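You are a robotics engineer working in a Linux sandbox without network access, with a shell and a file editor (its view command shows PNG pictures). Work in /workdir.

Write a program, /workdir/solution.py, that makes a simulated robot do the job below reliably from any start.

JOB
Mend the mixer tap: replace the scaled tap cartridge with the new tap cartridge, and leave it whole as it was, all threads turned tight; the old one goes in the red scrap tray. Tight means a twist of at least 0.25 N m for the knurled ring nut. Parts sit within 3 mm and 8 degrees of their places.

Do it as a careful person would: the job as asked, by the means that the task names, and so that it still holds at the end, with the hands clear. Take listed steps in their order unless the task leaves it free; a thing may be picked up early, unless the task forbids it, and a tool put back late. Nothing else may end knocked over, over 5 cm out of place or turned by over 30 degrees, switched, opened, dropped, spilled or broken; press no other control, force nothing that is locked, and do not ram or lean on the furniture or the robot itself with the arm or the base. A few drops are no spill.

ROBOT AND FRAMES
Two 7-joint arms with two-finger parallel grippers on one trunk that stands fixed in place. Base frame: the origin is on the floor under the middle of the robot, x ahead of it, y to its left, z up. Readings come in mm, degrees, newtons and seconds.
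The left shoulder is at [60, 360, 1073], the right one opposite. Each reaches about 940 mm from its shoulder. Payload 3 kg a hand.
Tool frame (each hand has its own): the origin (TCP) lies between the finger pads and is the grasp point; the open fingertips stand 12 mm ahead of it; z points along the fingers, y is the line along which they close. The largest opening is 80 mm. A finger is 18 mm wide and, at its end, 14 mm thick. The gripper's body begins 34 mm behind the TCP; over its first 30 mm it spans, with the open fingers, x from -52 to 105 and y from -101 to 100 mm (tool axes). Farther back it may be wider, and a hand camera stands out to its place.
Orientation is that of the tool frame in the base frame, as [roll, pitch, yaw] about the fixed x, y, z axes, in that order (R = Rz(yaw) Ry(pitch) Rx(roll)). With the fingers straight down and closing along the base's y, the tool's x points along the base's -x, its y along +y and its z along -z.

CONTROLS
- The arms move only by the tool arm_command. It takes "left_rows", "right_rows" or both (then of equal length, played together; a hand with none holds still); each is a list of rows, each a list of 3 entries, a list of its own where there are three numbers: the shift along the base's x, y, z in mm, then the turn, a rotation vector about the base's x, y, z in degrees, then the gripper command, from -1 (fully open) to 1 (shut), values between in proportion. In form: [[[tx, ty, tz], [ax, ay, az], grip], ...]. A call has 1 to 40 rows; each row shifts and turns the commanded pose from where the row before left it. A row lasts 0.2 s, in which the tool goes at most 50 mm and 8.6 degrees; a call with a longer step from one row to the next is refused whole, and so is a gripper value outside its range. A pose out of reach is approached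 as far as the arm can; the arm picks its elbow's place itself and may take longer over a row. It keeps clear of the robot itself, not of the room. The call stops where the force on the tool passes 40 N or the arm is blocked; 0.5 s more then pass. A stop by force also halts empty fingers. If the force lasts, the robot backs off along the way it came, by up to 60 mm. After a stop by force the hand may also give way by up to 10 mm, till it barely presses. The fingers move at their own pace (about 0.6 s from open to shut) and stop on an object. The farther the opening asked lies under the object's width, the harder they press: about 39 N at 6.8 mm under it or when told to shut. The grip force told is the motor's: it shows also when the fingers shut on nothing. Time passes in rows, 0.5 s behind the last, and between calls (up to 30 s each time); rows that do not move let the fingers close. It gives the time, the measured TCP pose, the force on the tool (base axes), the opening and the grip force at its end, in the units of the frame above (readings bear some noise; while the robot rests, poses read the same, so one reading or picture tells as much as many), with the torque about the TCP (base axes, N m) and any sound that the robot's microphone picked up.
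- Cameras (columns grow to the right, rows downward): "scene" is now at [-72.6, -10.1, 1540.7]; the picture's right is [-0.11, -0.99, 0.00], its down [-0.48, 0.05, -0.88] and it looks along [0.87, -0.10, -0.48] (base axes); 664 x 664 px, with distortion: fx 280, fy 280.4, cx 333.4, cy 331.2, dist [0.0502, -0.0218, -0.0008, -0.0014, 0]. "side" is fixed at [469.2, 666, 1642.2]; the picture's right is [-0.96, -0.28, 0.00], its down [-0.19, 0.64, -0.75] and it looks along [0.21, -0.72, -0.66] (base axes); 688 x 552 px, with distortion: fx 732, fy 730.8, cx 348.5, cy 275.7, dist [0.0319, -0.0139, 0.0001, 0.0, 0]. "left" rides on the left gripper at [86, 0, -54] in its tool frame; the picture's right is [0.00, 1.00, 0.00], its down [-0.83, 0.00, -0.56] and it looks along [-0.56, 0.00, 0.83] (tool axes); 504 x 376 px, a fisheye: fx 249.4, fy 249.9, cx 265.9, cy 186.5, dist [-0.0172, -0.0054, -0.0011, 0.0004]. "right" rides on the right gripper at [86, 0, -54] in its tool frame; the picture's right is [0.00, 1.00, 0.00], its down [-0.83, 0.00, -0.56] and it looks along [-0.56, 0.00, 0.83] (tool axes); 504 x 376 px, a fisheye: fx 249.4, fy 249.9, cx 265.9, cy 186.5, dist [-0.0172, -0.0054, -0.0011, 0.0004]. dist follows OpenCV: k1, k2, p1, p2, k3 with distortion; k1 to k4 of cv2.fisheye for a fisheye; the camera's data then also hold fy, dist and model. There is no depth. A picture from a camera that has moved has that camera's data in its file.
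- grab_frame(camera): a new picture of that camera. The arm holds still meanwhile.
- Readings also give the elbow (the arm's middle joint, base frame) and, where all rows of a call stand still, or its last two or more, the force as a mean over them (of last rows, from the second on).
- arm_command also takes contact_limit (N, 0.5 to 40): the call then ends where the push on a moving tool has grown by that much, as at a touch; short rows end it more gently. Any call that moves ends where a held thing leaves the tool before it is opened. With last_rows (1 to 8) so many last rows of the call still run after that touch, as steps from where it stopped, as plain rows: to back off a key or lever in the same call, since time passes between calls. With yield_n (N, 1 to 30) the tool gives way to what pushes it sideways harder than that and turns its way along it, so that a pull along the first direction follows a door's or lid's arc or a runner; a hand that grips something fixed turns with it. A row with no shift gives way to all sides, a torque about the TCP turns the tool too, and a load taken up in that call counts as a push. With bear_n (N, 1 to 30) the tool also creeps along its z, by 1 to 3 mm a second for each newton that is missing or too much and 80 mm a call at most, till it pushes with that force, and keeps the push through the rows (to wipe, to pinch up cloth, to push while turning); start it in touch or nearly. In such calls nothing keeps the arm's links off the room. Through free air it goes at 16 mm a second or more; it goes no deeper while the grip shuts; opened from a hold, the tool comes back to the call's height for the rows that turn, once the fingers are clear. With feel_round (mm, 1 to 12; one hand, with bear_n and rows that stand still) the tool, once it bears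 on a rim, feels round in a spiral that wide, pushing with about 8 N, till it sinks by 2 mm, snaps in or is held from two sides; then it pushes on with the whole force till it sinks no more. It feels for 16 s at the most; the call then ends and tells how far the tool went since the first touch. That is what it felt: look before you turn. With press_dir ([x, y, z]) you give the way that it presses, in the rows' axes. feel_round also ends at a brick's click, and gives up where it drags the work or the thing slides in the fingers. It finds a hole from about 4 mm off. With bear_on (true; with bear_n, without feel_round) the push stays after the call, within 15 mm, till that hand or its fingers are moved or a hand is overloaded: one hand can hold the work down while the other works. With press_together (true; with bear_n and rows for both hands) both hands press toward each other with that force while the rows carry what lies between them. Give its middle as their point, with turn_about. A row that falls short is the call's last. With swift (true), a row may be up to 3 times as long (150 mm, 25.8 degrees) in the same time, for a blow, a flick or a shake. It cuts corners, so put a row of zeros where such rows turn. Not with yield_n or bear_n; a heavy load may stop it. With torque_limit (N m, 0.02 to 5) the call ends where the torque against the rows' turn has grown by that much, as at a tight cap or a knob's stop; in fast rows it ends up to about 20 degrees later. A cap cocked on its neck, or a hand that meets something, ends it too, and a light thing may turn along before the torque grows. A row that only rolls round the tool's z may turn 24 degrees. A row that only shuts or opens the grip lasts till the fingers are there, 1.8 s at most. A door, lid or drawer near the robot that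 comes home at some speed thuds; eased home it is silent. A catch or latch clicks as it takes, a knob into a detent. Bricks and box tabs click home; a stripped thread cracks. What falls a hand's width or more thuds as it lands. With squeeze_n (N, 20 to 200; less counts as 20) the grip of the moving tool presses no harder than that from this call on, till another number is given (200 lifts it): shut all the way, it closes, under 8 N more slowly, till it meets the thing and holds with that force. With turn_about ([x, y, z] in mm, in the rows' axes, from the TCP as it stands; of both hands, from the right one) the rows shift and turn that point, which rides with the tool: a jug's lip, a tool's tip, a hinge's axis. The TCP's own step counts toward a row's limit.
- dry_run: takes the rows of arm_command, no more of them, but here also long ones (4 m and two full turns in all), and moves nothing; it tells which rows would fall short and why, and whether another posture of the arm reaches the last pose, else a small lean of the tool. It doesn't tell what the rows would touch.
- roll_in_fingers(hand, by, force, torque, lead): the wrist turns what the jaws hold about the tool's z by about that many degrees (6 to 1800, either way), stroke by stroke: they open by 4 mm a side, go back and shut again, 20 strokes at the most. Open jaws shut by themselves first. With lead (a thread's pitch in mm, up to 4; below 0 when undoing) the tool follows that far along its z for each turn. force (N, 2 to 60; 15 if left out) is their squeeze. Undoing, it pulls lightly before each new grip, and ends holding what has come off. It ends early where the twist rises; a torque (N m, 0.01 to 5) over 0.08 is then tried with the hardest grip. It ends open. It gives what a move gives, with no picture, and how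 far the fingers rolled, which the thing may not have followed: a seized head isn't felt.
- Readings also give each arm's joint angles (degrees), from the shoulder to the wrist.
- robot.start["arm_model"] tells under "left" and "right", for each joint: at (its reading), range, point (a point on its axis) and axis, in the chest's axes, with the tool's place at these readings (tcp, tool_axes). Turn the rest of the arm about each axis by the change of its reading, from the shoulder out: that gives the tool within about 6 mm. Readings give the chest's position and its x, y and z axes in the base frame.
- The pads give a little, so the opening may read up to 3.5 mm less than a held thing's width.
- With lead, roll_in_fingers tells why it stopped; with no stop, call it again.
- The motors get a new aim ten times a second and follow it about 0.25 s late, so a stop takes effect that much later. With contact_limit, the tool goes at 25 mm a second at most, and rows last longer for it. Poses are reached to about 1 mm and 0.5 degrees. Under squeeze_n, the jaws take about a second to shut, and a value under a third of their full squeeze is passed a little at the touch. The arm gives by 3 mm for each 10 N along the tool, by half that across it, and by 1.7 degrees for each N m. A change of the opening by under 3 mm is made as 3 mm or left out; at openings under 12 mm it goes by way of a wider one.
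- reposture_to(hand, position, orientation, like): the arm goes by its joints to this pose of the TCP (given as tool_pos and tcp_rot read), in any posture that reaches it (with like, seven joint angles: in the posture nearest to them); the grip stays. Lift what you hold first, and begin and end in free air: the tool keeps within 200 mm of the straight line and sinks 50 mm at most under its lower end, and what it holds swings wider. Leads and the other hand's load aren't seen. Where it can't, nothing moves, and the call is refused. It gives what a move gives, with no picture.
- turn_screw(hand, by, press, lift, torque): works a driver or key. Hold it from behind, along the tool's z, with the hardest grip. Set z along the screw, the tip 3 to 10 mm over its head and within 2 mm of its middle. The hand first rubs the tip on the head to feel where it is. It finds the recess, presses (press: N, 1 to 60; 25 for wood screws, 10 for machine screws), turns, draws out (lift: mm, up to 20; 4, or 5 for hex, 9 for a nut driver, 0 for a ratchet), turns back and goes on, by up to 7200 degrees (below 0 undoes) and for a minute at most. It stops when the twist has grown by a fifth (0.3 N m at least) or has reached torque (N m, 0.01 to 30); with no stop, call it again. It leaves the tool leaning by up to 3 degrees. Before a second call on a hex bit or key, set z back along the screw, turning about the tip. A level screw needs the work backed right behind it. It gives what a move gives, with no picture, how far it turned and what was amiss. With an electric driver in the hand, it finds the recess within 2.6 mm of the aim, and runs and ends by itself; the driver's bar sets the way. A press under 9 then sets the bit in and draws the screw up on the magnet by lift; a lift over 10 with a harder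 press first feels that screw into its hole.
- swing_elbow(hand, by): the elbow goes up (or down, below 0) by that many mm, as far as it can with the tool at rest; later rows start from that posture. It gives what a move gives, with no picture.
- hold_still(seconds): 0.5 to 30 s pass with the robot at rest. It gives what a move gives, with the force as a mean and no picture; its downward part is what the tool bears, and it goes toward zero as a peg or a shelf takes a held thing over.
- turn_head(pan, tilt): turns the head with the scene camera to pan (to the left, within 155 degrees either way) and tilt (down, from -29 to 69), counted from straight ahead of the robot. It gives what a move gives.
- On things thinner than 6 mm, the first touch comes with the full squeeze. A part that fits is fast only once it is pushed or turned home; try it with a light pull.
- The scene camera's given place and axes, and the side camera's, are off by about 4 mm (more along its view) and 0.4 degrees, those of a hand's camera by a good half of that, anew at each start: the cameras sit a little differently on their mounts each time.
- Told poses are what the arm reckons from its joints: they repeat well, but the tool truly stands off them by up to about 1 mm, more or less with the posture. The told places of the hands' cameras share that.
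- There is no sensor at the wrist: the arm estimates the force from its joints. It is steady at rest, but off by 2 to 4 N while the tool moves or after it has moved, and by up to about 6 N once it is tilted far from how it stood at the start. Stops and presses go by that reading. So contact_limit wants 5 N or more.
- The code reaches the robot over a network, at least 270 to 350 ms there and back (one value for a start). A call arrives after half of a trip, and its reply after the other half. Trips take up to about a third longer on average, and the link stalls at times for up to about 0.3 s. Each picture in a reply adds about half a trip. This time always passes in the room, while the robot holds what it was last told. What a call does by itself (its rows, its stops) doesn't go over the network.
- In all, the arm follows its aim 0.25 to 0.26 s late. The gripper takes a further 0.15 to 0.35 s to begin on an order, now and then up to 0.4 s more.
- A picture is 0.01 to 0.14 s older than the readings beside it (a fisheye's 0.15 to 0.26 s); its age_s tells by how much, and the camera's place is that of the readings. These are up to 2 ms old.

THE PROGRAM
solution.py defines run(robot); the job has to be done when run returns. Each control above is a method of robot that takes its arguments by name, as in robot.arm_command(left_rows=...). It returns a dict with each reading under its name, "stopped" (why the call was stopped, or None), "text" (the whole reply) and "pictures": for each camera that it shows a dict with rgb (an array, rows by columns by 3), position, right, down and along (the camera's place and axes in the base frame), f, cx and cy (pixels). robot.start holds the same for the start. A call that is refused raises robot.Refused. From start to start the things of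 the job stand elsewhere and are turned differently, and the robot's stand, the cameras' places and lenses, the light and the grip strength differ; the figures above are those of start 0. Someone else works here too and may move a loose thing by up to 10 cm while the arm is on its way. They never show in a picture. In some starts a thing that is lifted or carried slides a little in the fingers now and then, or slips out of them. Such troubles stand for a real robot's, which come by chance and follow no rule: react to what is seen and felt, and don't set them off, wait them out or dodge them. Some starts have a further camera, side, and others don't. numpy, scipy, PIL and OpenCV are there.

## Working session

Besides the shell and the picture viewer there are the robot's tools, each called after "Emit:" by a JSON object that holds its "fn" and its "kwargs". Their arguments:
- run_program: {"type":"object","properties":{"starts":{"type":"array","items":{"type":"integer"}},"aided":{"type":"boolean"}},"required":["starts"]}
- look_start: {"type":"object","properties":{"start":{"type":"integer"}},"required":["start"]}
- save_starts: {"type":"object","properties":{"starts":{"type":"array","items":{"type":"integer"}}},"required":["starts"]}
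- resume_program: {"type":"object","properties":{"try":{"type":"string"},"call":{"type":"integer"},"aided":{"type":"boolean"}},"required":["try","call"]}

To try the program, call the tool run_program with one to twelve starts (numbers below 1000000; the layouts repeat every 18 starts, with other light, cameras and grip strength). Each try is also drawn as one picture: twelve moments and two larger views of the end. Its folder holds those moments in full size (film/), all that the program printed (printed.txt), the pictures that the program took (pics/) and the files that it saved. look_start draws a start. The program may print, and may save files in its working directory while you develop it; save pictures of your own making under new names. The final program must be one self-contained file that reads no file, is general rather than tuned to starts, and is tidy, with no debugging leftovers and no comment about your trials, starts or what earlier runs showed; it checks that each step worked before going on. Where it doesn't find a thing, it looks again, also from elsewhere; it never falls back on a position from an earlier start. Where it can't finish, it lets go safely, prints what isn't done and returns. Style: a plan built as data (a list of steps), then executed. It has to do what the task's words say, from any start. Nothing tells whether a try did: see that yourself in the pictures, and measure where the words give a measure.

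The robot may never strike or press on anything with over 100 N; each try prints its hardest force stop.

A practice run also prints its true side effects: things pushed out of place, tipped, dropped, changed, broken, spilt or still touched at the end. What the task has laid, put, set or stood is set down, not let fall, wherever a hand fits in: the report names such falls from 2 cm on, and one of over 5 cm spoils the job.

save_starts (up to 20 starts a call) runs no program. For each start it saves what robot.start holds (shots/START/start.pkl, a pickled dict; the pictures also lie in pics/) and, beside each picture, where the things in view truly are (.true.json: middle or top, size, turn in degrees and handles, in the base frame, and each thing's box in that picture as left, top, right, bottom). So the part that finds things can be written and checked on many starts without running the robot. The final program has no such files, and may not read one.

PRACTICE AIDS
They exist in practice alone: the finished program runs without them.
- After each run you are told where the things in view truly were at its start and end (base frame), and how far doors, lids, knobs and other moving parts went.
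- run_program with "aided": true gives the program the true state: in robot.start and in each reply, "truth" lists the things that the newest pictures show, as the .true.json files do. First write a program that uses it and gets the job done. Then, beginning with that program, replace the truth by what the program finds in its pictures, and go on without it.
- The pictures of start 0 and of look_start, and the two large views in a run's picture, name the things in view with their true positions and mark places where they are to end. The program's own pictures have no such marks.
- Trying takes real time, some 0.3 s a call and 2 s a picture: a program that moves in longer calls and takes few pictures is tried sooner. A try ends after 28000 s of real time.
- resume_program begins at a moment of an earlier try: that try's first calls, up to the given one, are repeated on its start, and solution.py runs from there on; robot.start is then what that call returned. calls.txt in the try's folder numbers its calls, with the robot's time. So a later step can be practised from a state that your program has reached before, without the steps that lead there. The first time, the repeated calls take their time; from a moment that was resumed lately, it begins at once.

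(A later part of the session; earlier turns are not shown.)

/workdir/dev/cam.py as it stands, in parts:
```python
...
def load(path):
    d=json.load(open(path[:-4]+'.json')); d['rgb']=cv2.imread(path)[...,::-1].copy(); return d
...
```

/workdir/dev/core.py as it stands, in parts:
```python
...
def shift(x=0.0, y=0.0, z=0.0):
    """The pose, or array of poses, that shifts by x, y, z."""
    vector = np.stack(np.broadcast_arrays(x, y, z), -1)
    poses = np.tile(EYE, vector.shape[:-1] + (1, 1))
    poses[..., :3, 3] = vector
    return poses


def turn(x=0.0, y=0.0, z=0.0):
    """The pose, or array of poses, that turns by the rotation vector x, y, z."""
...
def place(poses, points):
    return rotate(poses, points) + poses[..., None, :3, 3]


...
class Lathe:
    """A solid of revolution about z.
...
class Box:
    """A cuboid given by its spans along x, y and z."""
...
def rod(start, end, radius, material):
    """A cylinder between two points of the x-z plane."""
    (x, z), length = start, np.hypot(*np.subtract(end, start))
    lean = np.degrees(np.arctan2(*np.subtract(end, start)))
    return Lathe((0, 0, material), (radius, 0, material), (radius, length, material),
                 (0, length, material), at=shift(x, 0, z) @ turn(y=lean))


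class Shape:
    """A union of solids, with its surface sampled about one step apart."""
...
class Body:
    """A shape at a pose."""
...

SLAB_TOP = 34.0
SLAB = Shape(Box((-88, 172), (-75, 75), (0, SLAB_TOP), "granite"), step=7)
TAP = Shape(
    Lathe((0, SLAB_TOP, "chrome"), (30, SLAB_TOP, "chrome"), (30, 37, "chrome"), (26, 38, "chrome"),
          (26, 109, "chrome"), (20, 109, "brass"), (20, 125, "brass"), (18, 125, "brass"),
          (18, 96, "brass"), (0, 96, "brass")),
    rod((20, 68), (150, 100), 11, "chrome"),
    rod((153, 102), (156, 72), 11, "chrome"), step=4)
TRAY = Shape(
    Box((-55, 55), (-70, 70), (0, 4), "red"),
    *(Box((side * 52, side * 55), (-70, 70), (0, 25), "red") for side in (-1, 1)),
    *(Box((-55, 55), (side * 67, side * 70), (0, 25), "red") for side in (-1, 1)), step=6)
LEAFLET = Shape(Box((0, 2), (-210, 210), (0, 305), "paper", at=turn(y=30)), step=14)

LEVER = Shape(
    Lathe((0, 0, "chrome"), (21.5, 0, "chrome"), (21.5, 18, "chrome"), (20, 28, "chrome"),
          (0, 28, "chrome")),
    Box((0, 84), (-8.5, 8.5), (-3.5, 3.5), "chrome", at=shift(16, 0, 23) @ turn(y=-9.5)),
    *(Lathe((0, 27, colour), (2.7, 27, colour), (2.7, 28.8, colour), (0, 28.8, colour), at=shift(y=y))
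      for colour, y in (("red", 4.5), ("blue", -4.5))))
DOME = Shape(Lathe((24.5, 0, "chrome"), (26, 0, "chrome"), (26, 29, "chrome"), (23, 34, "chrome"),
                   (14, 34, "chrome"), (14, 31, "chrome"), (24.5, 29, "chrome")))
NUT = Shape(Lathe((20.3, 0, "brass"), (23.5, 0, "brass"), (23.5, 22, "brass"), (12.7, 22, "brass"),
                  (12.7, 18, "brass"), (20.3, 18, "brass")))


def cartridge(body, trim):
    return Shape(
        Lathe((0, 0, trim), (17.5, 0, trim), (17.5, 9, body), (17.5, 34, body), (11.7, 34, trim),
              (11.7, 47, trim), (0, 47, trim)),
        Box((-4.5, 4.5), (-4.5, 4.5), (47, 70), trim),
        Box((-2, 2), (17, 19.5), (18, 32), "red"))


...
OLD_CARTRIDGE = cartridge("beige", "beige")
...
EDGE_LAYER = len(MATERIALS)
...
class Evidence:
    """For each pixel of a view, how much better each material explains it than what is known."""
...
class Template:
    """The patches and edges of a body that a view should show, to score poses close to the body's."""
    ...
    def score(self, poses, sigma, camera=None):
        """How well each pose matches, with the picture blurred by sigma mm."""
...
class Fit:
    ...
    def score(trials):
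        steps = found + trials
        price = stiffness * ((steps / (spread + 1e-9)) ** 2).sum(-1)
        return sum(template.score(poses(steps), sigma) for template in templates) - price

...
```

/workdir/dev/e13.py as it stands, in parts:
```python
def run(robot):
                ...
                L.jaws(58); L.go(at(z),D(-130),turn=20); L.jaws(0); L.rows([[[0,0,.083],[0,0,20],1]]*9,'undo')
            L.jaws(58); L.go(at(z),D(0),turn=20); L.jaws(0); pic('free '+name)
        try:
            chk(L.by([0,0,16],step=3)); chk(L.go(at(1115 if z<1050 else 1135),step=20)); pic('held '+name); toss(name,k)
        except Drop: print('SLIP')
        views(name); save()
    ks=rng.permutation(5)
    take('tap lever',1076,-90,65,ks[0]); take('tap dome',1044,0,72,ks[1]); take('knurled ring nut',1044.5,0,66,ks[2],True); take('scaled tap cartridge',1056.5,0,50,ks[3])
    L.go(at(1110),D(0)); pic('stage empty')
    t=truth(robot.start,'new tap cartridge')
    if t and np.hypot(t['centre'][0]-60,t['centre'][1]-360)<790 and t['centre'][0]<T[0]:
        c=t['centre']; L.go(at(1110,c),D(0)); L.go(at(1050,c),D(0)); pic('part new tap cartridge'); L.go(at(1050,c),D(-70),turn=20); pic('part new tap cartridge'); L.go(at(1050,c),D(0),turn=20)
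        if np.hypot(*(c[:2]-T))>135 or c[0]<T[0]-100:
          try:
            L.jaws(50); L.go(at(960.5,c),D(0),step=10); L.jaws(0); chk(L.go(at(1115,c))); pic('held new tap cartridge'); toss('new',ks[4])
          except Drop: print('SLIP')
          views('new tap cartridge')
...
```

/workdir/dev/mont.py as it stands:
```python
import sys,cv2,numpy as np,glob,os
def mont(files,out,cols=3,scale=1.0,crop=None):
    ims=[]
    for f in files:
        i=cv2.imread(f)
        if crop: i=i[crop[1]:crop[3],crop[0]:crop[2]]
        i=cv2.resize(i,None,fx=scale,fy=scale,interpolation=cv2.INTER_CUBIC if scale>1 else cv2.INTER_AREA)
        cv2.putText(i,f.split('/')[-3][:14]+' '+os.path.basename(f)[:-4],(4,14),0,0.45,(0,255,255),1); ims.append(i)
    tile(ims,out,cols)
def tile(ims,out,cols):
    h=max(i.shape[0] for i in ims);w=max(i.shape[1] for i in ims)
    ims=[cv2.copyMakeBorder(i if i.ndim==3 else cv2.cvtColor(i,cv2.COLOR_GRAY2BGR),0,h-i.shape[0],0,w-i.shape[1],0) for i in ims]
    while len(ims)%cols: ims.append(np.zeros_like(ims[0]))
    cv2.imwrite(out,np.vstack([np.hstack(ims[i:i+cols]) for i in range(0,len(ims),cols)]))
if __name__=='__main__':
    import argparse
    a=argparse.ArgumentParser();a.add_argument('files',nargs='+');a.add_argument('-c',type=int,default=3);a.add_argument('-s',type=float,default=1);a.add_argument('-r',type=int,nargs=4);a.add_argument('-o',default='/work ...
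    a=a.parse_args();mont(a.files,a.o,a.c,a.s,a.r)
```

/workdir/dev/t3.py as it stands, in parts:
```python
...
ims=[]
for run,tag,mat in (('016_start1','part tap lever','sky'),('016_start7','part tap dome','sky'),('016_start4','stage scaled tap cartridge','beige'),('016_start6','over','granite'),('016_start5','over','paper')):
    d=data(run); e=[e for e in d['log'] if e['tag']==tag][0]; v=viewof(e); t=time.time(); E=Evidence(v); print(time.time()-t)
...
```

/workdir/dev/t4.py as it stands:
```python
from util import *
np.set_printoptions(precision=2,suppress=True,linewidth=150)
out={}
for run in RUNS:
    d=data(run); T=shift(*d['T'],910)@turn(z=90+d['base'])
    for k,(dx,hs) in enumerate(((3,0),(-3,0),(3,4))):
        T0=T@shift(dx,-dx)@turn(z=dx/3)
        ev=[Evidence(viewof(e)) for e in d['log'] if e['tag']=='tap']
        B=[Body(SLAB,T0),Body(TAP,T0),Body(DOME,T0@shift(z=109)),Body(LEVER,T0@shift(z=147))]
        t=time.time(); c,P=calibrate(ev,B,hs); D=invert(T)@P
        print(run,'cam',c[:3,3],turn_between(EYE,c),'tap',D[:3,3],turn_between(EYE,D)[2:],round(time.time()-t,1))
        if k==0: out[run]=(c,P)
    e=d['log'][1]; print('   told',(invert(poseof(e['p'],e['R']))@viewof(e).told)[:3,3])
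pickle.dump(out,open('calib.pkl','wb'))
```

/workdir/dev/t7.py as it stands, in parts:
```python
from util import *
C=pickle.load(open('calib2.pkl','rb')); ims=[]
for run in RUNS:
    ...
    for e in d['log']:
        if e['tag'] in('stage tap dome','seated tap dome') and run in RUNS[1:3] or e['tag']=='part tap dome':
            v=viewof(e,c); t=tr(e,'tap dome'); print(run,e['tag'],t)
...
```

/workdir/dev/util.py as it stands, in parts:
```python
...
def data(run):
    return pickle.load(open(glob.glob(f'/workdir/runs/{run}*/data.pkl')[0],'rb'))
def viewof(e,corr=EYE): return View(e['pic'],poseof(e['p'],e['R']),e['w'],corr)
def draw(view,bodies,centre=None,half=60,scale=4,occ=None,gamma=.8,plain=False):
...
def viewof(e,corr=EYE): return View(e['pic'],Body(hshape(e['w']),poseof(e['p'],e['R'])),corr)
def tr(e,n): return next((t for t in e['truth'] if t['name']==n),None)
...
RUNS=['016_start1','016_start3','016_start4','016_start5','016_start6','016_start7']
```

View /workdir/m.png

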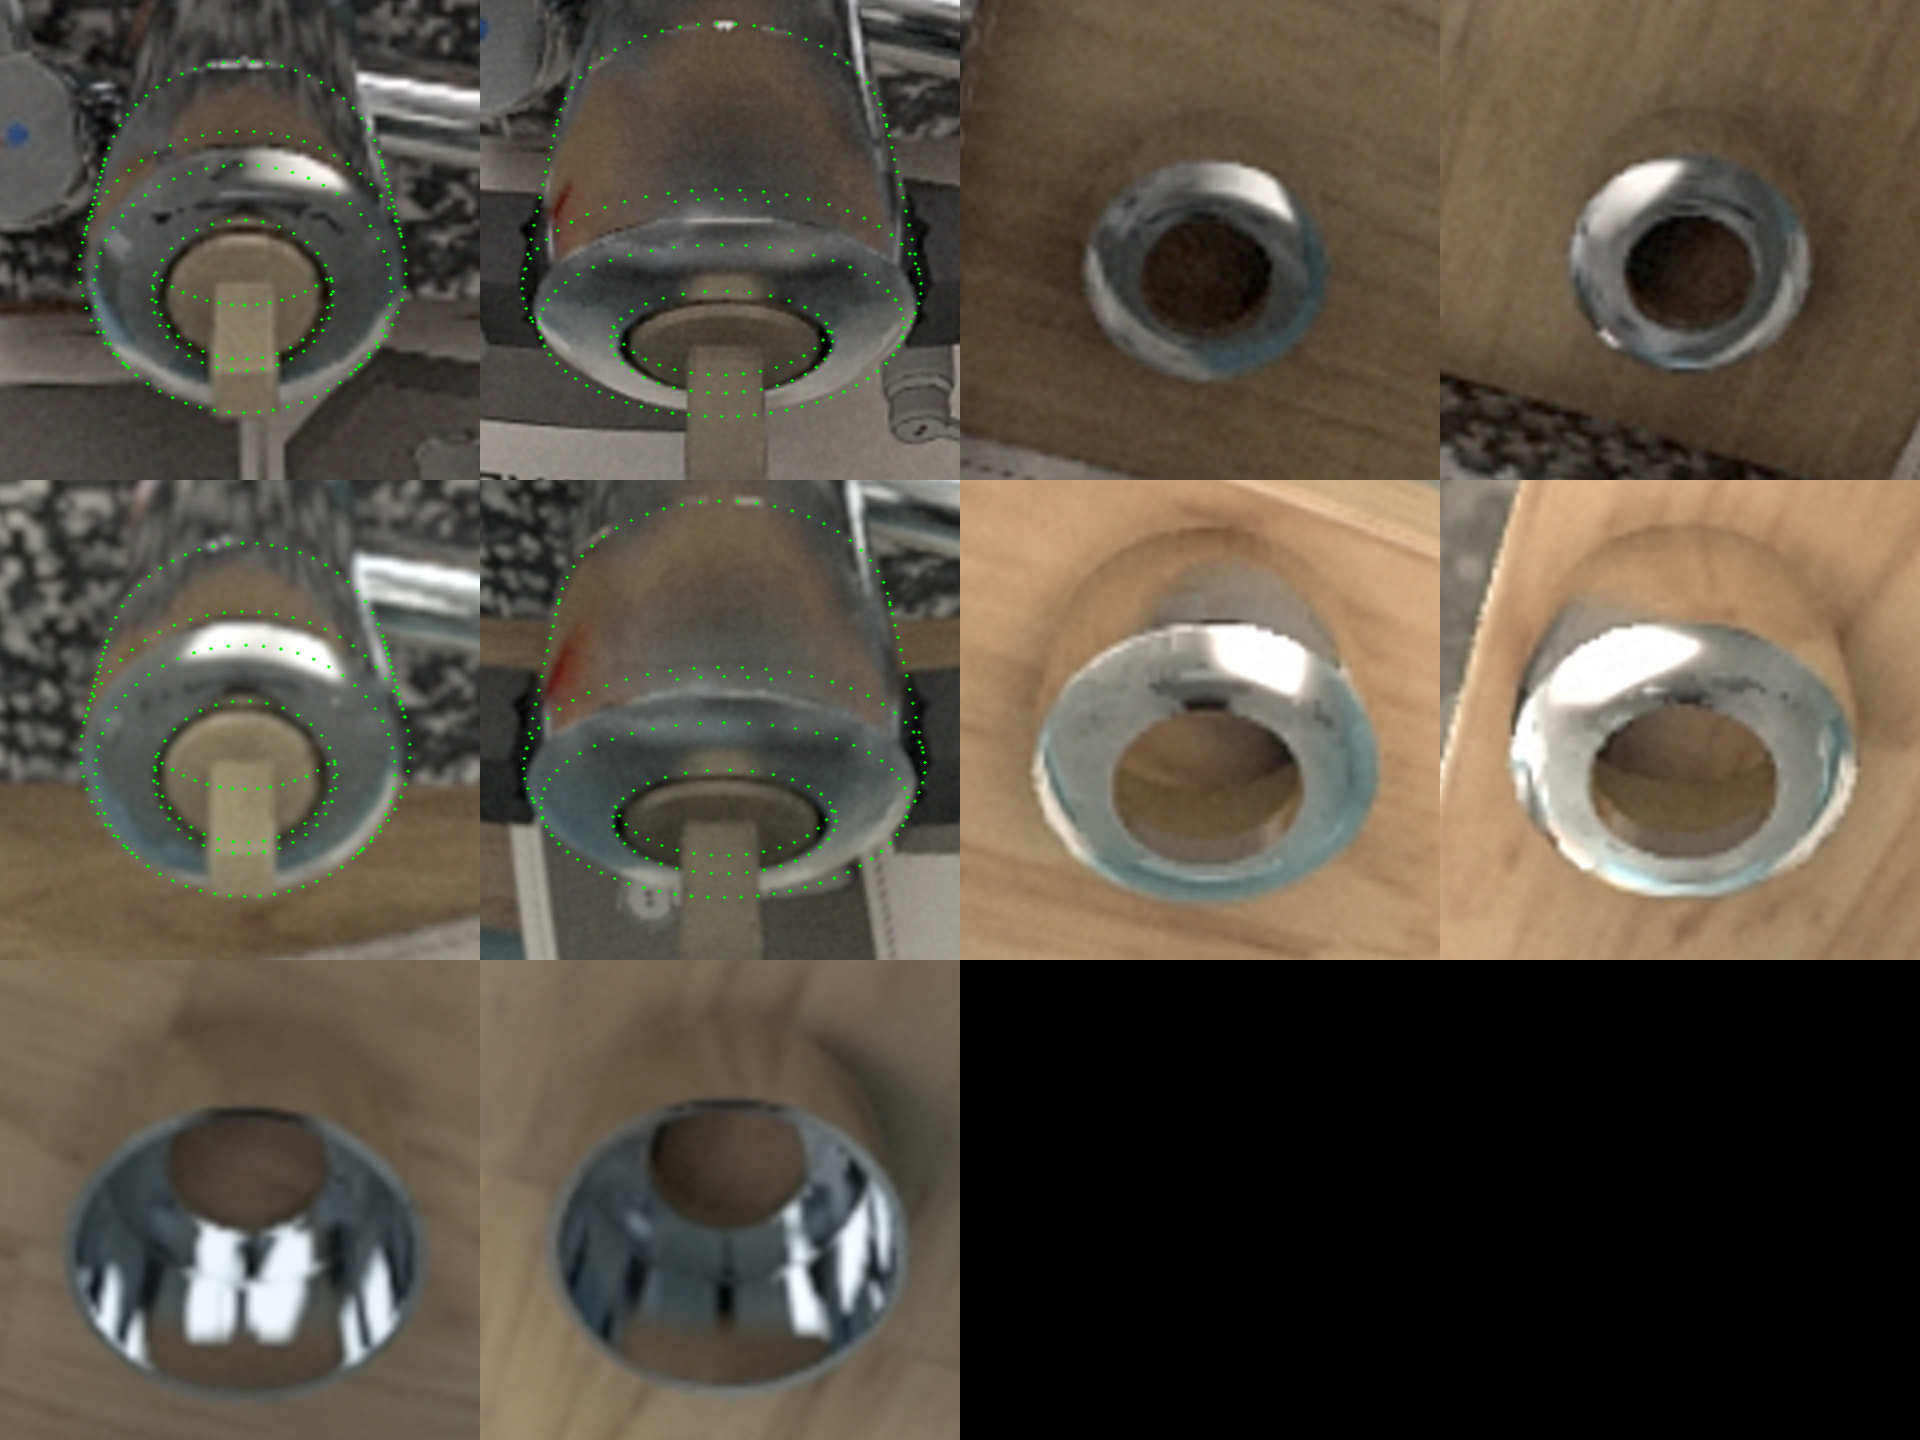

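```bash
cd /workdir/dev; cat > t8.py <<'E'
from util import *
np.set_printoptions(precision=1,suppress=True,linewidth=150)
C=pickle.load(open('calib2.pkl','rb'))
def views(tags,others):
    EV=[]
    for run in RUNS:
        d=data(run); c,T=C[run]
        for e in d['log']:
            if e['tag'] in tags: EV.append((Evidence(viewof(e,c)),T,[Body(s,T@shift(z=z)) for s,z in others]))
    return EV
def edge_score(sh,z,EV,sig=.3):
    s=0
    for E,T,occ in EV:
        B=Body(sh,T@shift(z=z))
        t=Template(B,E,1,[E.view.hand]+occ); m=t.layer>=EDGE_LAYER
        t.weights=t.weights*m
        s+=t.score(B.pose[None],sig)[0]
    return s/len(EV)
def scan(fn,p,z,steps,EV,rounds=3):
    p=dict(p)
    for r in range(rounds):
        for k,st in steps.items():
            vals=p[k]+st*np.arange(-3,4)/(r+1); sc=[edge_score(fn(**{**p,k:v}),z,EV) for v in vals]
            p[k]=float(vals[int(np.argmax(sc))])
            if r==rounds-1: print(k,round(p[k],2),np.array(sc),flush=True)
    return p
c='chrome'
EV=views(('stage tap dome','seated tap dome'),[(OLD_CARTRIDGE,96)])
def dome(r0,r1,h1,r2,h2,z0): return Shape(Lathe((0,z0,c),(r0,z0,c),(r1,h1,c),(r2,h2,c),(0,h2,c)))
print(scan(dome,dict(r0=26,r1=24.5,h1=31,r2=13,h2=34,z0=0),109,dict(h1=.5,r1=.4,r2=.4,h2=.4,r0=.4,z0=.6),EV))
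EV=views(('stage knurled ring nut','seated knurled ring nut'),[(OLD_CARTRIDGE,96)])
def nut(r0,h,r2,z0): return Shape(Lathe((0,z0,c),(r0,z0,c),(r0,h,c),(r2,h,c),(r2,h-.3,c),(0,h-.3,c)))
print(scan(nut,dict(r0=23.5,h=22,r2=12.7,z0=0),113.5,dict(h=.5,r0=.4,r2=.4,z0=.6),EV))
EV=views(('stage scaled tap cartridge','seated scaled tap cartridge'),[(TAP,0)])
def cart(r,h,r2,h2,s,h3): return Shape(Lathe((0,0,c),(r,0,c),(r,h,c),(r2,h,c),(r2,h2,c),(0,h2,c)),Box((-s,s),(-s,s),(h2,h3),c))
print(scan(cart,dict(r=17.5,h=34,r2=11.7,h2=47,s=4.5,h3=70),96,dict(h=.6,r=.4,h2=.5,r2=.4,s=.3,h3=.5),EV))
EV=views(('stage empty',),[])
def body(R,H,r,h,ri,rf,hf): return Shape(Lathe((0,34,c),(rf,34,c),(rf,hf,c),(R,hf+1,c),(R,H,c),(r,H,c),(r,h,c),(ri,h,c),(ri,96,c),(0,96,c)))
print(scan(body,dict(R=26,H=109,r=20,h=125,ri=18,rf=30,hf=37),0,dict(h=.7,r=.4,ri=.4,R=.4,H=.6,rf=.5,hf=.6),EV))
EV=views(('tap','stage empty','stage tap dome'),[(Shape(TAP.solids[0]),0)])
def spout(z0,x1,z1,r,x2,z2): return Shape(rod((20,z0),(x1,z1),r,c),rod((x1,z1),(x2,z2),r,c),step=4)
print(scan(spout,dict(z0=68,x1=150,z1=100,r=11,x2=156,z2=72),0,dict(z0=1,z1=1,r=.5,x1=1.5,x2=1.5,z2=2),EV))
EV=views(('tap','seated tap lever'),[])
def lever(r,r2,h1,h,L,w,t,z,a): return Shape(Lathe((0,0,'chrome'),(r,0,'chrome'),(r,h1,'chrome'),(r2,h,'chrome'),(0,h,'chrome')),Box((0,L),(-w,w),(-t,t),'chrome',at=shift(16,0,z)@turn(y=-a)))
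print(scan(lever,dict(r=21.5,r2=19,h1=20,h=28,L=84,w=8.5,t=3,z=23,a=9.5),147,dict(r2=.5,h=.5,h1=2,L=1,z=.6,a=.5),EV))
E
time python t8.py
```

```text
h1 31.25 [17.6 17.9 18.1 18.3 18.3 18.1 17.9]
r1 24.7 [17.5 17.9 18.3 18.3 18.2 17.9 17.3]
r2 13.0 [18.3 18.3 18.3 18.3 18.3 18.2 18.2]
h2 34.53 [18.1 18.2 18.3 18.3 18.3 18.3 18.2]
r0 25.33 [18.1 18.4 18.2 18.3 17.9 18.1 17.9]
z0 -0.1 [18.3 18.3 18.3 18.4 18.4 18.3 18.3]
{'r0': 25.333333333333336, 'r1': 24.7, 'h1': 31.25, 'r2': 13.0, 'h2': 34.53333333333333, 'z0': -0.1}
h 20.33 [21.5 21.8 22.  22.  21.7 21.2 20.5]
r0 23.3 [21.1 21.7 21.8 22.  21.6 21.3 20.6]
r2 12.1 [20.7 21.2 21.6 22.  21.9 21.7 21.5]
z0 -0.2 [21.9 22.  22.  22.  22.  21.9 21.7]
{'r0': 23.3, 'h': 20.333333333333332, 'r2': 12.1, 'z0': -0.19999999999999998}
h 37.1 [11.8 11.9 11.9 11.9 11.9 11.9 11.8]
r 19.7 [11.5 11.6 11.7 11.9 12.  12.2 12.4]
h2 47.0 [12.2 12.3 12.4 12.4 12.3 12.2 12.1]
r2 11.97 [11.8 12.2 12.4 12.4 12.2 12.  11.3]
s 4.35 [12.  12.2 12.3 12.4 12.2 12.2 11.9]
h3 69.67 [12.1 12.2 12.3 12.4 12.4 12.3 12.2]
{'r': 19.7, 'h': 37.099999999999994, 'r2': 11.966666666666667, 'h2': 47.0, 's': 4.3500000000000005, 'h3': 69.66666666666667}
h 128.85 [26.5 26.7 26.9 27.1 27.3 27.4 27.4]
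r 22.2 [27.3 27.4 27.4 27.4 27.4 27.4 27.5]
ri 20.2 [27.  27.1 27.3 27.5 27.8 28.  28.2]
R 24.73 [27.  27.6 28.  28.2 28.2 28.  27.8]
H 109.6 [27.8 28.  28.1 28.2 28.3 28.4 28.4]
rf 28.5 [26.8 27.6 28.  28.4 28.3 27.7 27.4]
hf 35.4 [28.1 28.2 28.2 28.4 28.4 28.4 28.4]
{'R': 24.733333333333334, 'H': 109.6, 'r': 22.2, 'h': 128.85, 'ri': 20.2, 'rf': 28.5, 'hf': 35.400000000000006}
z0 71.83 [12.4 12.5 12.4 12.4 12.4 12.2 12.1]
z1 104.5 [11.7 12.  12.2 12.5 12.7 12.8 13. ]
r 8.58 [13.2 13.2 13.5 13.  12.9 12.7 12.5]
x1 150.25 [13.4 13.5 13.6 13.5 13.3 13.  12.6]
x2 156.75 [13.3 13.5 13.6 13.6 13.6 13.6 13.5]
z2 73.33 [13.5 13.6 13.6 13.6 13.5 13.4 13.1]
{'z0': 71.83333333333333, 'x1': 150.25, 'z1': 104.5, 'r': 8.583333333333334, 'x2': 156.75, 'z2': 73.33333333333333}
r2 18.5 [25.2 25.7 26.5 26.9 26.2 26.2 25.4]
h 27.0 [26.2 26.3 26.7 26.9 26.  25.9 25.3]
h1 24.0 [25.1 25.2 25.6 26.9 26.8 25.9 25.4]
L 84.33 [26.4 26.6 26.8 26.9 26.9 26.8 26.6]
z 21.9 [26.6 26.9 27.  26.9 26.8 26.5 26.2]
a 9.92 [26.6 26.8 26.9 27.  27.  27.  26.9]
{'r': 21.5, 'r2': 18.5, 'h1': 24.0, 'h': 27.0, 'L': 84.33333333333333, 'w': 8.5, 't': 3, 'z': 21.9, 'a': 9.916666666666666}
real	1m18.671s
user	1m17.713s
sys	0m1.020s
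```

```bash
cd /workdir/dev; cat > t7.py <<'E'
from util import *
C=pickle.load(open('calib2.pkl','rb')); ims=[]
for run in RUNS[2:4]:
    d=data(run); c,T=C[run]
    for e in d['log']:
        v=viewof(e,c)
        m={'stage knurled ring nut':[Body(NUT,T@shift(z=113.5))],'seated knurled ring nut':[Body(NUT,T@shift(z=113.5))],'stage scaled tap cartridge':[Body(OLD_CARTRIDGE,T@shift(z=96))],'seated scaled tap cartridge':[Body(OLD_CARTRIDGE,T@shift(z=96))],'stage empty':[],'seated tap lever':[Body(LEVER,T@shift(z=147))]}
        if e['tag'] in m:
            ims.append(draw(v,m[e['tag']]+[Body(TAP,T)],place(T,np.array([0,0,125.]))[0],80,3))
tile(ims[:12],'../m.png',4)
E
rm -f ../m.png; python t7.py
```

```text
(no output)
```

View /workdir/m.png

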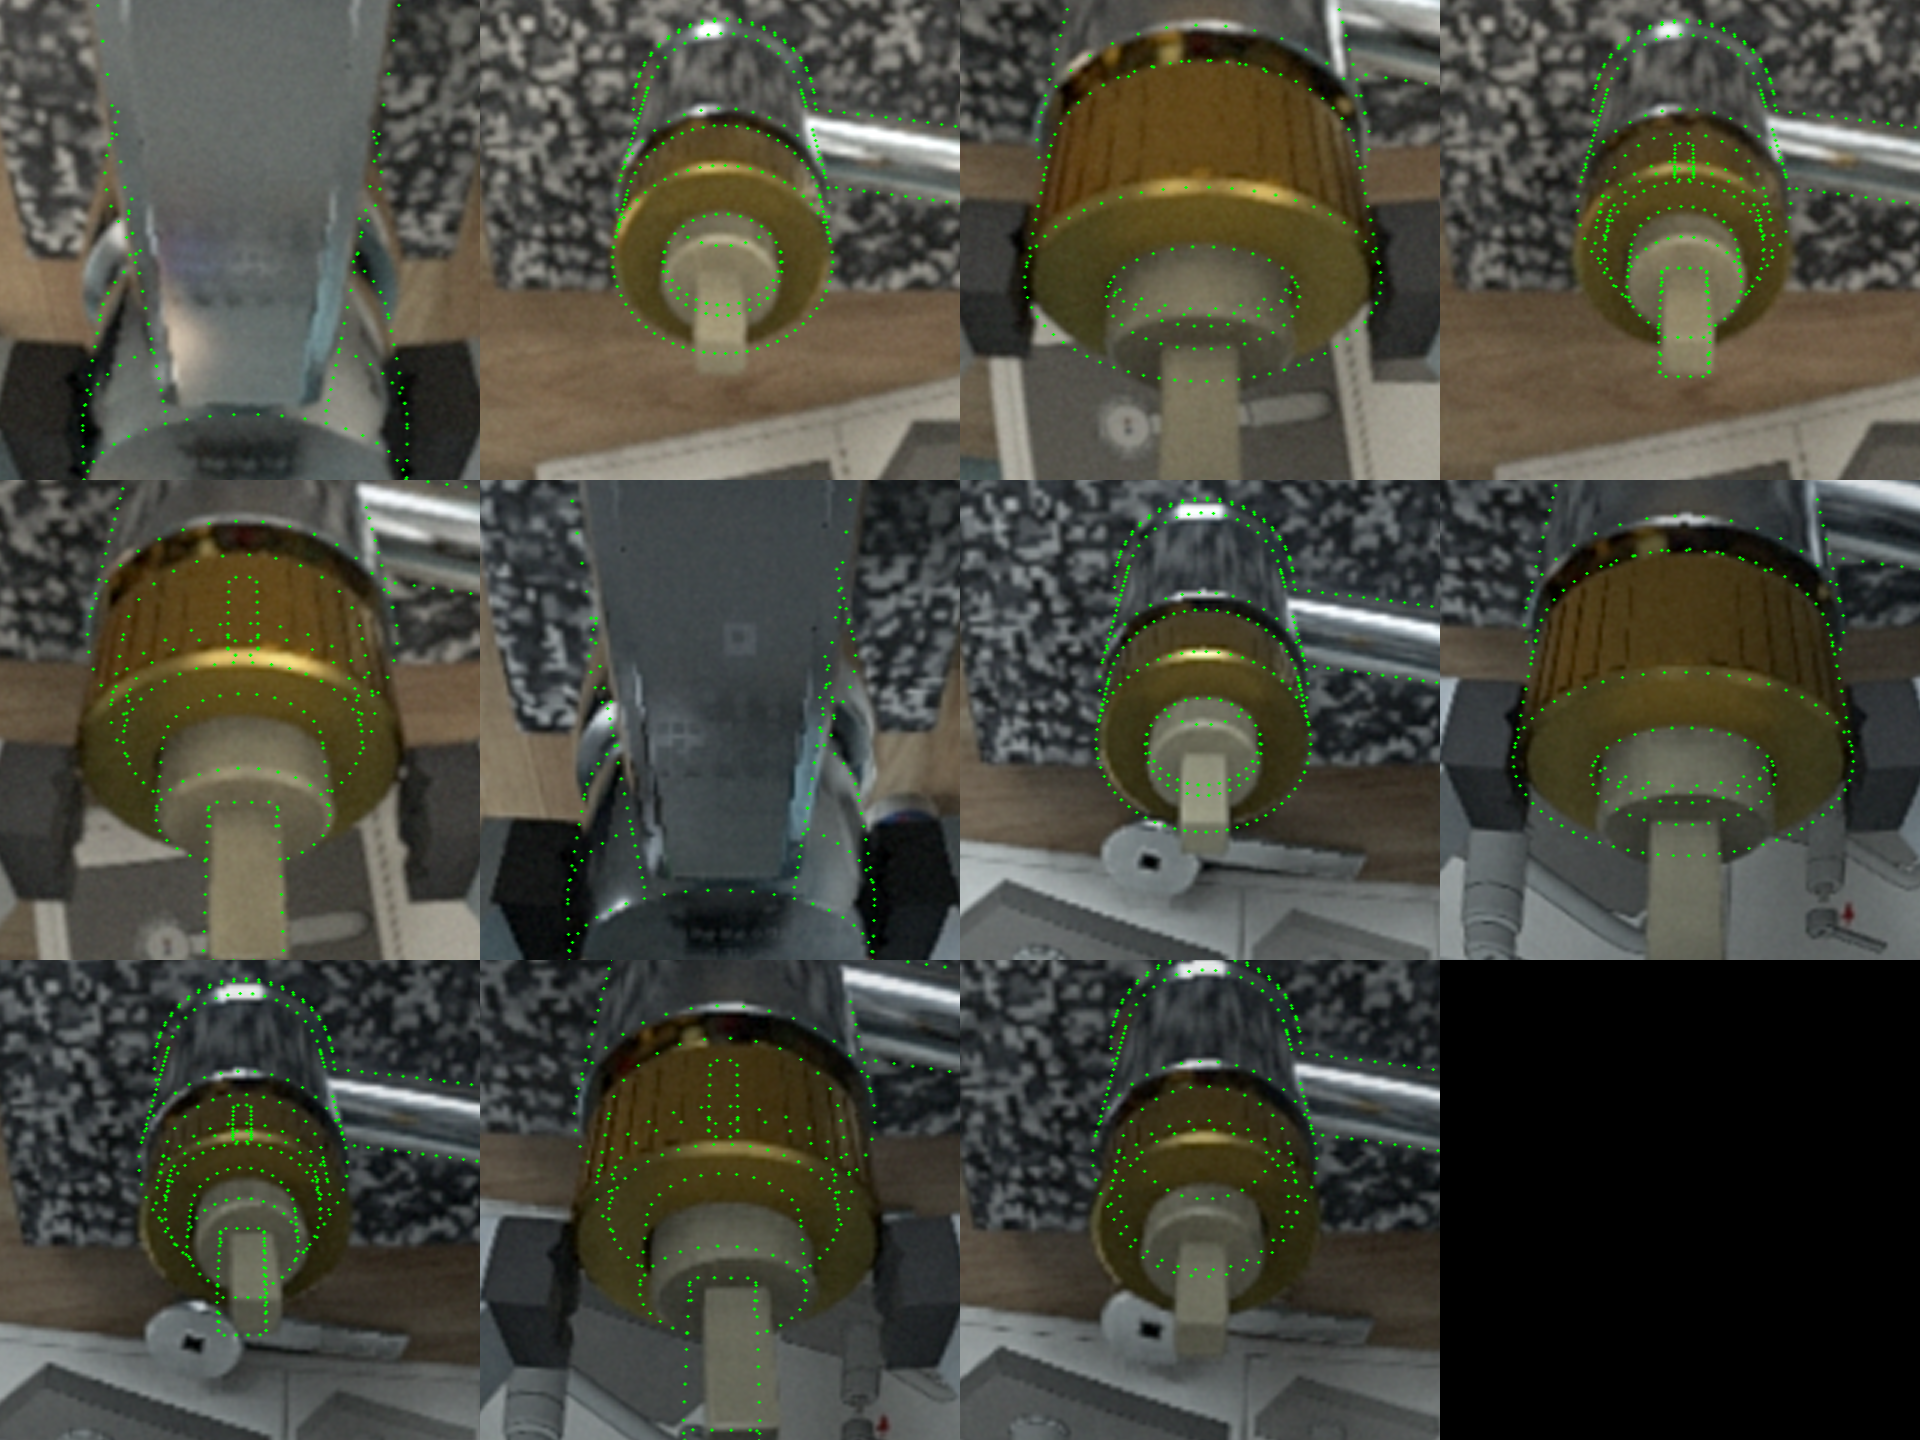

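```bash
cd /workdir/dev; python - <<'E'
import re
s=open('src/15_shapes.py').read()
a=s.index('SLAB_TOP = 34.0'); b=s.index('def cartridge')
s=s[:a]+'''SLAB_TOP = 34.0
SLAB = Shape(Box((-90, 170), (-75, 75), (0, SLAB_TOP - 1), "granite"), step=7)
TAP = Shape(
    Lathe((0, 33, "chrome"), (28.5, 33, "chrome"), (28.5, 36, "chrome"), (25, 37, "chrome"),
          (25, 109, "chrome"), (20, 109, "brass"), (20, 125, "brass"), (18, 125, "brass"),
          (18, 96, "brass"), (0, 96, "brass")),
    rod((20, 72), (150, 104), 9.5, "chrome"),
    rod((150, 104), (156, 74), 9.5, "chrome"), step=4)
WHOLE_TAP = Shape(*SLAB.solids, *TAP.solids, rod((0, 109), (0, 174), 23, "chrome"),
                  rod((0, 166), (99, 184), 7, "chrome"), step=7)
TRAY = Shape(
    Box((-55, 55), (-70, 70), (0, 4), "red"),
    *(Box((side * 52, side * 55), (-70, 70), (0, 25), "red") for side in (-1, 1)),
    *(Box((-55, 55), (side * 67, side * 70), (0, 25), "red") for side in (-1, 1)), step=6)
LEAFLET = Shape(Box((0, 2), (-210, 210), (0, 305), "paper", at=turn(y=30)), step=14)

LEVER = Shape(
    Lathe((0, 0, "chrome"), (21.5, 0, "chrome"), (21.5, 24, "chrome"), (18.5, 27, "chrome"),
          (0, 27, "chrome")),
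    Box((-4.5, 4.5), (-4.5, 4.5), (-0.2, 1), "chrome"),
    Box((0, 84.3), (-8.3, 8.3), (-3, 3), "chrome", at=shift(16, 0, 22) @ turn(y=-10)),
    *(Lathe((0, 26, colour), (2.7, 26, colour), (2.7, 27.8, colour), (0, 27.8, colour), at=shift(y=y))
      for colour, y in (("red", 4.5), ("blue", -4.5))))
DOME = Shape(Lathe((24.2, 0, "chrome"), (25.7, 0, "chrome"), (24.7, 31.2, "chrome"),
                   (13, 34.3, "chrome"), (13, 32.8, "chrome"), (23.2, 29.8, "chrome")))
NUT = Shape(Lathe((20.3, 0, "brass"), (23.4, 0, "brass"), (23.4, 20.4, "brass"),
                  (12.2, 21, "brass"), (12.2, 17.5, "brass"), (20.3, 17.5, "brass")))


'''+s[b:]
s=s.replace('(11.7, 34, trim)','(11.9, 34, trim)').replace('(11.7, 47, trim)','(11.9, 47, trim)')
open('src/15_shapes.py','w').write(s)
E
cat src/*.py > core.py; python t4.py; python t5.py; python - <<'E'
from util import *
d=data(RUNS[0]); s=d['start']
print(s.keys()); 
for k in s:
    if k not in('pictures','text','arm_model'): print(k,s[k])
import pprint; pprint.pprint(s['arm_model'],width=170)
for e in d['log']:
    t=tr(e,'knurled ring nut')
    if t: print(t);break
E
```

```text
016_start1 cam [ 2.78 -2.75 -6.29] [0.03 0.22 0.01] tap [-0.27 -0.17  0.  ] [0.11] 2.2
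016_start1 cam [ 2.82 -2.74 -6.26] [0.04 0.19 0.08] tap [-0.29 -0.15  0.  ] [-0.] 2.1
016_start1 cam [ 2.8  -4.14 -4.2 ] [0.06 0.22 0.03] tap [-0.25 -0.17 -2.72] [0.08] 2.0
   told [ 84.7    0.32 -54.25]
016_start3 cam [-0.11 -0.8  -0.73] [-0.06  0.12  0.03] tap [ 0.27 -0.31  0.  ] [0.21] 2.0
016_start3 cam [-0.04 -0.73 -0.71] [-0.04  0.1   0.07] tap [ 0.29 -0.3   0.  ] [0.12] 2.0
016_start3 cam [-0.12 -0.66 -0.78] [-0.04  0.13  0.01] tap [ 0.3  -0.33  0.11] [0.23] 2.1
   told [ 85.16   0.   -54.05]
016_start4 cam [-0.01  1.03  0.28] [-0.25  0.05 -0.03] tap [-0.47  0.29  0.  ] [0.09] 2.0
016_start4 cam [0.03 1.01 0.23] [-0.25  0.03 -0.01] tap [-0.53  0.31  0.  ] [0.03] 2.1
016_start4 cam [0.06 0.92 0.39] [-0.25  0.03 -0.02] tap [-0.49  0.31 -0.14] [0.05] 2.0
   told [ 86.12   0.68 -54.65]
016_start5 cam [ 0.62 -1.22 -4.19] [-0.19  0.09 -0.03] tap [ 0.22 -0.42  0.  ] [0.19] 2.0
016_start5 cam [ 0.69 -1.2  -4.19] [-0.18  0.06  0.01] tap [ 0.2  -0.37  0.  ] [0.12] 1.9
016_start5 cam [ 0.73 -2.06 -2.86] [-0.17  0.06 -0.  ] tap [ 0.22 -0.4  -1.7 ] [0.15] 1.9
   told [ 85.03   0.25 -54.5 ]
016_start6 cam [0.38 1.53 2.  ] [-0.27  0.13 -0.01] tap [0.44 0.3  0.  ] [0.12] 1.8
016_start6 cam [0.44 1.54 1.9 ] [-0.27  0.09  0.06] tap [0.39 0.34 0.  ] [0.] 1.8
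016_start6 cam [0.34 1.88 1.49] [-0.28  0.14 -0.01] tap [0.46 0.29 0.67] [0.13] 2.0
   told [ 85.97   0.82 -55.35]
016_start7 cam [ 0.99  2.   -1.08] [-0.17 -0.   -0.05] tap [-0.29  0.32  0.  ] [0.08] 1.9
016_start7 cam [ 1.02  2.   -1.06] [-0.18 -0.02  0.  ] tap [-0.29  0.35  0.  ] [-0.03] 1.9
016_start7 cam [0.93 1.13 0.1 ] [-0.18  0.02 -0.07] tap [-0.26  0.32 -1.54] [0.1] 1.9
   told [ 84.74   0.01 -55.  ]
016_start1 seated tap lever d [-2.85  1.09  0.71] [-0.03  1.51 -0.42] q 0.63 s 42 t 0.09 w 42.4
016_start1 held tap lever d [-3.03  0.83  0.07] [-0.12  1.52 -0.56] q 0.69 s 46 t 0.09 w 42.4
016_start1 seated tap dome d [-0.56  0.26 -0.84] [-0.59 -0.08 -0.  ] q 0.74 s 31 t 0.06 w 51.2
016_start1 held tap dome d [ 0.29  0.38 -0.15] [0.66 0.29 0.  ] q 1.27 s 53 t 0.06 w 51.2
016_start1 seated knurled ring nut d [-0.79  0.84 -0.57] [-0.42 -0.19 -0.  ] q 0.29 s 16 t 0.06 w 47.2
016_start1 held new tap cartridge d [-1.43  1.28  2.11] [-0.31  0.78  0.6 ] q 0.92 s 59 t 0.07 w 22.4
016_start3 seated tap lever d [-1.36  0.32  0.71] [-0.26 -1.45 -0.07] q 0.51 s 32 t 0.09 w 42.6
016_start3 held tap lever d [-1.77  0.45  0.24] [-0.62 -1.31 -0.21] q 0.57 s 37 t 0.09 w 42.6
016_start3 seated tap dome d [-1.1   0.28 -0.43] [-0.8  -0.09 -0.  ] q 0.70 s 29 t 0.07 w 51.1
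016_start3 held tap dome d [-0.45  0.34 -0.33] [-0.54  0.37  0.  ] q 1.21 s 50 t 0.06 w 51.1
016_start3 seated knurled ring nut d [-0.78  0.39  1.46] [-0.2   0.32  0.  ] q 0.25 s 14 t 0.06 w 46.7
016_start3 held new tap cartridge d [-3.16  0.07  1.5 ] [ 0.65 -0.16  0.4 ] q 0.80 s 53 t 0.07 w 22.2
016_start4 seated tap lever d [-3.65 -0.14  0.43] [ 0.15 -1.18  0.1 ] q 0.58 s 37 t 0.08 w 42.6
016_start4 held tap lever d [-3.99 -0.14  0.68] [-0.01 -1.07  0.09] q 0.66 s 43 t 0.09 w 42.6
016_start4 seated tap dome d [-0.19  0.11 -0.47] [-0.25 -0.16  0.  ] q 0.67 s 28 t 0.07 w 51.2
016_start4 held tap dome d [-0.16  0.06  0.21] [0.39 0.33 0.  ] q 1.25 s 52 t 0.07 w 51.2
016_start4 seated knurled ring nut d [0.02 0.28 0.9 ] [ 0.21 -0.07 -0.  ] q 0.24 s 14 t 0.06 w 47.1
016_start5 seated tap lever d [-1.59  0.93  0.64] [-0.21 -1.19  0.09] q 0.56 s 36 t 0.09 w 42.5
016_start5 held tap lever d [-1.5  0.9  1. ] [-0.3  -1.09  0.06] q 0.64 s 41 t 0.09 w 42.5
016_start5 seated tap dome d [-1.17  0.19 -0.17] [-0.09 -0.01 -0.  ] q 0.67 s 28 t 0.07 w 51.2
016_start5 held tap dome d [-0.6   0.42  0.31] [ 0.76 -0.27 -0.  ] q 1.18 s 49 t 0.07 w 51.2
016_start5 seated knurled ring nut d [-1.64  0.24  0.95] [ 0.18 -0.21 -0.  ] q 0.27 s 15 t 0.06 w 46.9
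016_start6 seated tap lever d [-2.21  0.64  1.99] [-0.24 -1.5   0.33] q 0.59 s 38 t 0.09 w 42.5
016_start6 held tap lever d [-2.36  0.16  2.04] [-0.05 -1.48  0.32] q 0.66 s 43 t 0.09 w 42.5
016_start6 seated tap dome d [0.18 0.54 0.31] [-0.47  0.   -0.  ] q 0.70 s 29 t 0.07 w 51.1
016_start6 held tap dome d [0.35 0.64 0.21] [ 0.33 -0.1  -0.  ] q 1.18 s 49 t 0.07 w 51.1
016_start6 seated knurled ring nut d [0.19 0.86 0.28] [ 0.16  0.   -0.  ] q 0.22 s 12 t 0.06 w 47.0
016_start6 held new tap cartridge d [-2.41  0.86  1.91] [-0.14 -0.2   0.14] q 0.85 s 56 t 0.07 w 22.3
016_start7 seated tap lever d [-3.58 -0.17  0.4 ] [ 0.13 -1.26 -0.32] q 0.56 s 37 t 0.09 w 42.6
016_start7 held tap lever d [-3.24 -0.3   0.56] [ 0.04 -1.09 -0.07] q 0.63 s 42 t 0.09 w 42.6
016_start7 seated tap dome d [-0.05  0.56 -1.13] [-0.41  0.18  0.  ] q 0.75 s 32 t 0.07 w 51.3
016_start7 held tap dome d [ 0.4   0.32 -0.22] [ 0.59 -0.08  0.  ] q 1.33 s 56 t 0.07 w 51.3
016_start7 seated knurled ring nut d [0.65 0.27 1.25] [0.38 0.15 0.  ] q 0.26 s 15 t 0.06 w 46.9
016_start7 held new tap cartridge d [0.1  0.05 1.19] [-1.77 -0.45  0.48] q 0.94 s 58 t 0.07 w 22.3
dict_keys(['stopped', 'text', 't', 'left_tool_pos', 'left_tcp_rot', 'left_force', 'left_ft_torque', 'left_opening', 'left_finger_force', 'left_joint angles', 'left_elbow', 'right_tool_pos', 'right_tcp_rot', 'right_force', 'right_ft_torque', 'right_opening', 'right_finger_force', 'right_joint angles', 'right_elbow', 'chest position', 'chest axes', 'head pan, tilt', 'truth', 'pictures', 'arm_model'])
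stopped None
t 0.0
left_tool_pos [538.6, 357.2, 1278.2]
left_tcp_rot [-180.0, 0.0, 179.9]
left_force [0.0, -0.1, 0.0]
left_ft_torque [0.01, -0.01, 0.0]
left_opening 80.0
left_finger_force 0.0
left_joint angles [3.9, -13.4, -3.1, 102.9, -0.7, 90.4, 0.8]
left_elbow [67.2, 363.9, 1399.1]
right_tool_pos [529.7, -148.0, 1339.1]
right_tcp_rot [180.0, 0.0, 179.9]
right_force [0.0, 0.0, 0.0]
right_ft_torque [0.0, 0.0, -0.01]
right_opening 80.0
right_finger_force 0.0
right_joint angles [18.9, -3.0, 5.2, 82.2, 0.3, 100.8, 24.2]
right_elbow [119.2, -332.1, 1393.0]
chest position [-0.1, 0.0, 1073.2]
chest axes [[1.0, -0.0004, 0.0], [0.0004, 1.0, 0.0], [0.0, 0.0, 1.0]]
head pan, tilt [-1.1, 31.5]
truth [{'name': 'new tap cartridge', 'centre': [727.0, 3.0, 945.0], 'size': [35.0, 37.0, 70.0], 'yaw': 156.0, 'tilt': 0, 'foot_top_z': [910.0, 980.0]}, {'name': 'tap dome', 'centre': [748.0, 150.0, 1036.0], 'size': [52.0, 52.0, 34.0], 'yaw': -90.0, 'tilt': 0, 'foot_top_z': [1019.0, 1053.0]}, {'name': 'tap lever', 'centre': [748.0, 189.0, 1077.0], 'size': [122.0, 43.0, 40.0], 'yaw': -90.0, 'tilt': 0, 'foot_top_z': [1057.0, 1098.0]}, {'name': 'tray', 'top': [778.0, -201.0, 914.0], 'size': [104.0, 134.0], 'yaw': -125.0}]
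{'left': {'at': [3.87, -13.42, -3.06, 102.93, -0.69, 90.44, 0.81],
          'axis': [[0.0, 0.0, -1.0],
                   [0.0675, 0.9977, 0.0],
                   [0.2315, -0.0157, -0.9727],
                   [0.0156, 0.9998, -0.0124],
                   [-0.9998, 0.0155, -0.0081],
                   [0.0155, 0.9999, -0.0003],
                   [-0.0004, 0.0003, 1.0]],
          'point': [[60.0, 360.0, 0.0],
                    [60.0, 360.0, 0.0],
                    [-13.2, 364.9, 307.4],
                    [67.1, 363.9, 326.5],
                    [450.4, 359.0, 412.1],
                    [450.4, 359.0, 412.1],
                    [538.4, 357.6, 305.1]],
          'range': [[-164.0, 164.0], [-99.0, 99.0], [-164.0, 164.0], [6.0, 174.0], [-164.0, 164.0], [-33.0, 179.0], [-209.0, 119.0]],
          'slides': [False, False, False, False, False, False, False],
          'tcp': [538.4, 357.6, 205.1],
          'tool_axes': [[-1.0, 0.0013, -0.0004], [0.0013, 1.0, -0.0003], [0.0004, -0.0003, -1.0]]},
 'right': {'at': [18.86, -3.01, 5.2, 82.17, 0.31, 100.8, 24.16],
           'axis': [[0.0, 0.0, 1.0],
                    [-0.3233, 0.9463, 0.0],
                    [-0.0497, -0.017, 0.9986],
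                    [-0.4076, 0.9131, -0.0048],
                    [0.8965, 0.4012, 0.1878],
                    [-0.4086, 0.9127, 0.0006],
                    [0.0001, 0.0007, -1.0]],
           'point': [[60.0, -360.0, 0.0],
                     [60.0, -360.0, 0.0],
                     [44.3, -365.4, 315.6],
                     [119.5, -331.8, 319.9],
                     [449.5, -183.7, 473.0],
                     [449.5, -183.7, 473.0],
                     [529.8, -147.6, 366.1]],
           'range': [[-164.0, 164.0], [-99.0, 99.0], [-164.0, 164.0], [6.0, 174.0], [-164.0, 164.0], [-33.0, 179.0], [-209.0, 119.0]],
           'slides': [False, False, False, False, False, False, False],
           'tcp': [529.8, -147.6, 266.1],
           'tool_axes': [[-1.0, 0.0008, -0.0001], [0.0008, 1.0, 0.0007], [0.0001, 0.0007, -1.0]]}}
{'name': 'knurled ring nut', 'centre': [748.0, 150.0, 1034.0], 'size': [47.0, 47.0, 22.0], 'yaw': -90.0, 'tilt': 0, 'foot_top_z': [1023.0, 1045.0]}
```

```bash
cd /workdir/dev; cat > t7.py <<'E'
from util import *
C=pickle.load(open('calib.pkl','rb')); ims=[]
for run in RUNS[1:3]:
    d=data(run); c,T=C[run]
    for e in d['log']:
        v=viewof(e,c)
        if e['tag'] in('seated tap lever',):
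            ims.append(draw(v,[Body(LEVER,T@shift(z=147))],scale=2))
        if e['tag'] in('held tap lever',):
            ims.append(draw(v,[],scale=2))
tile(ims[:12],'../m.png',2)
E
rm -f ../m.png; python t7.py
```

```text
(no output)
```

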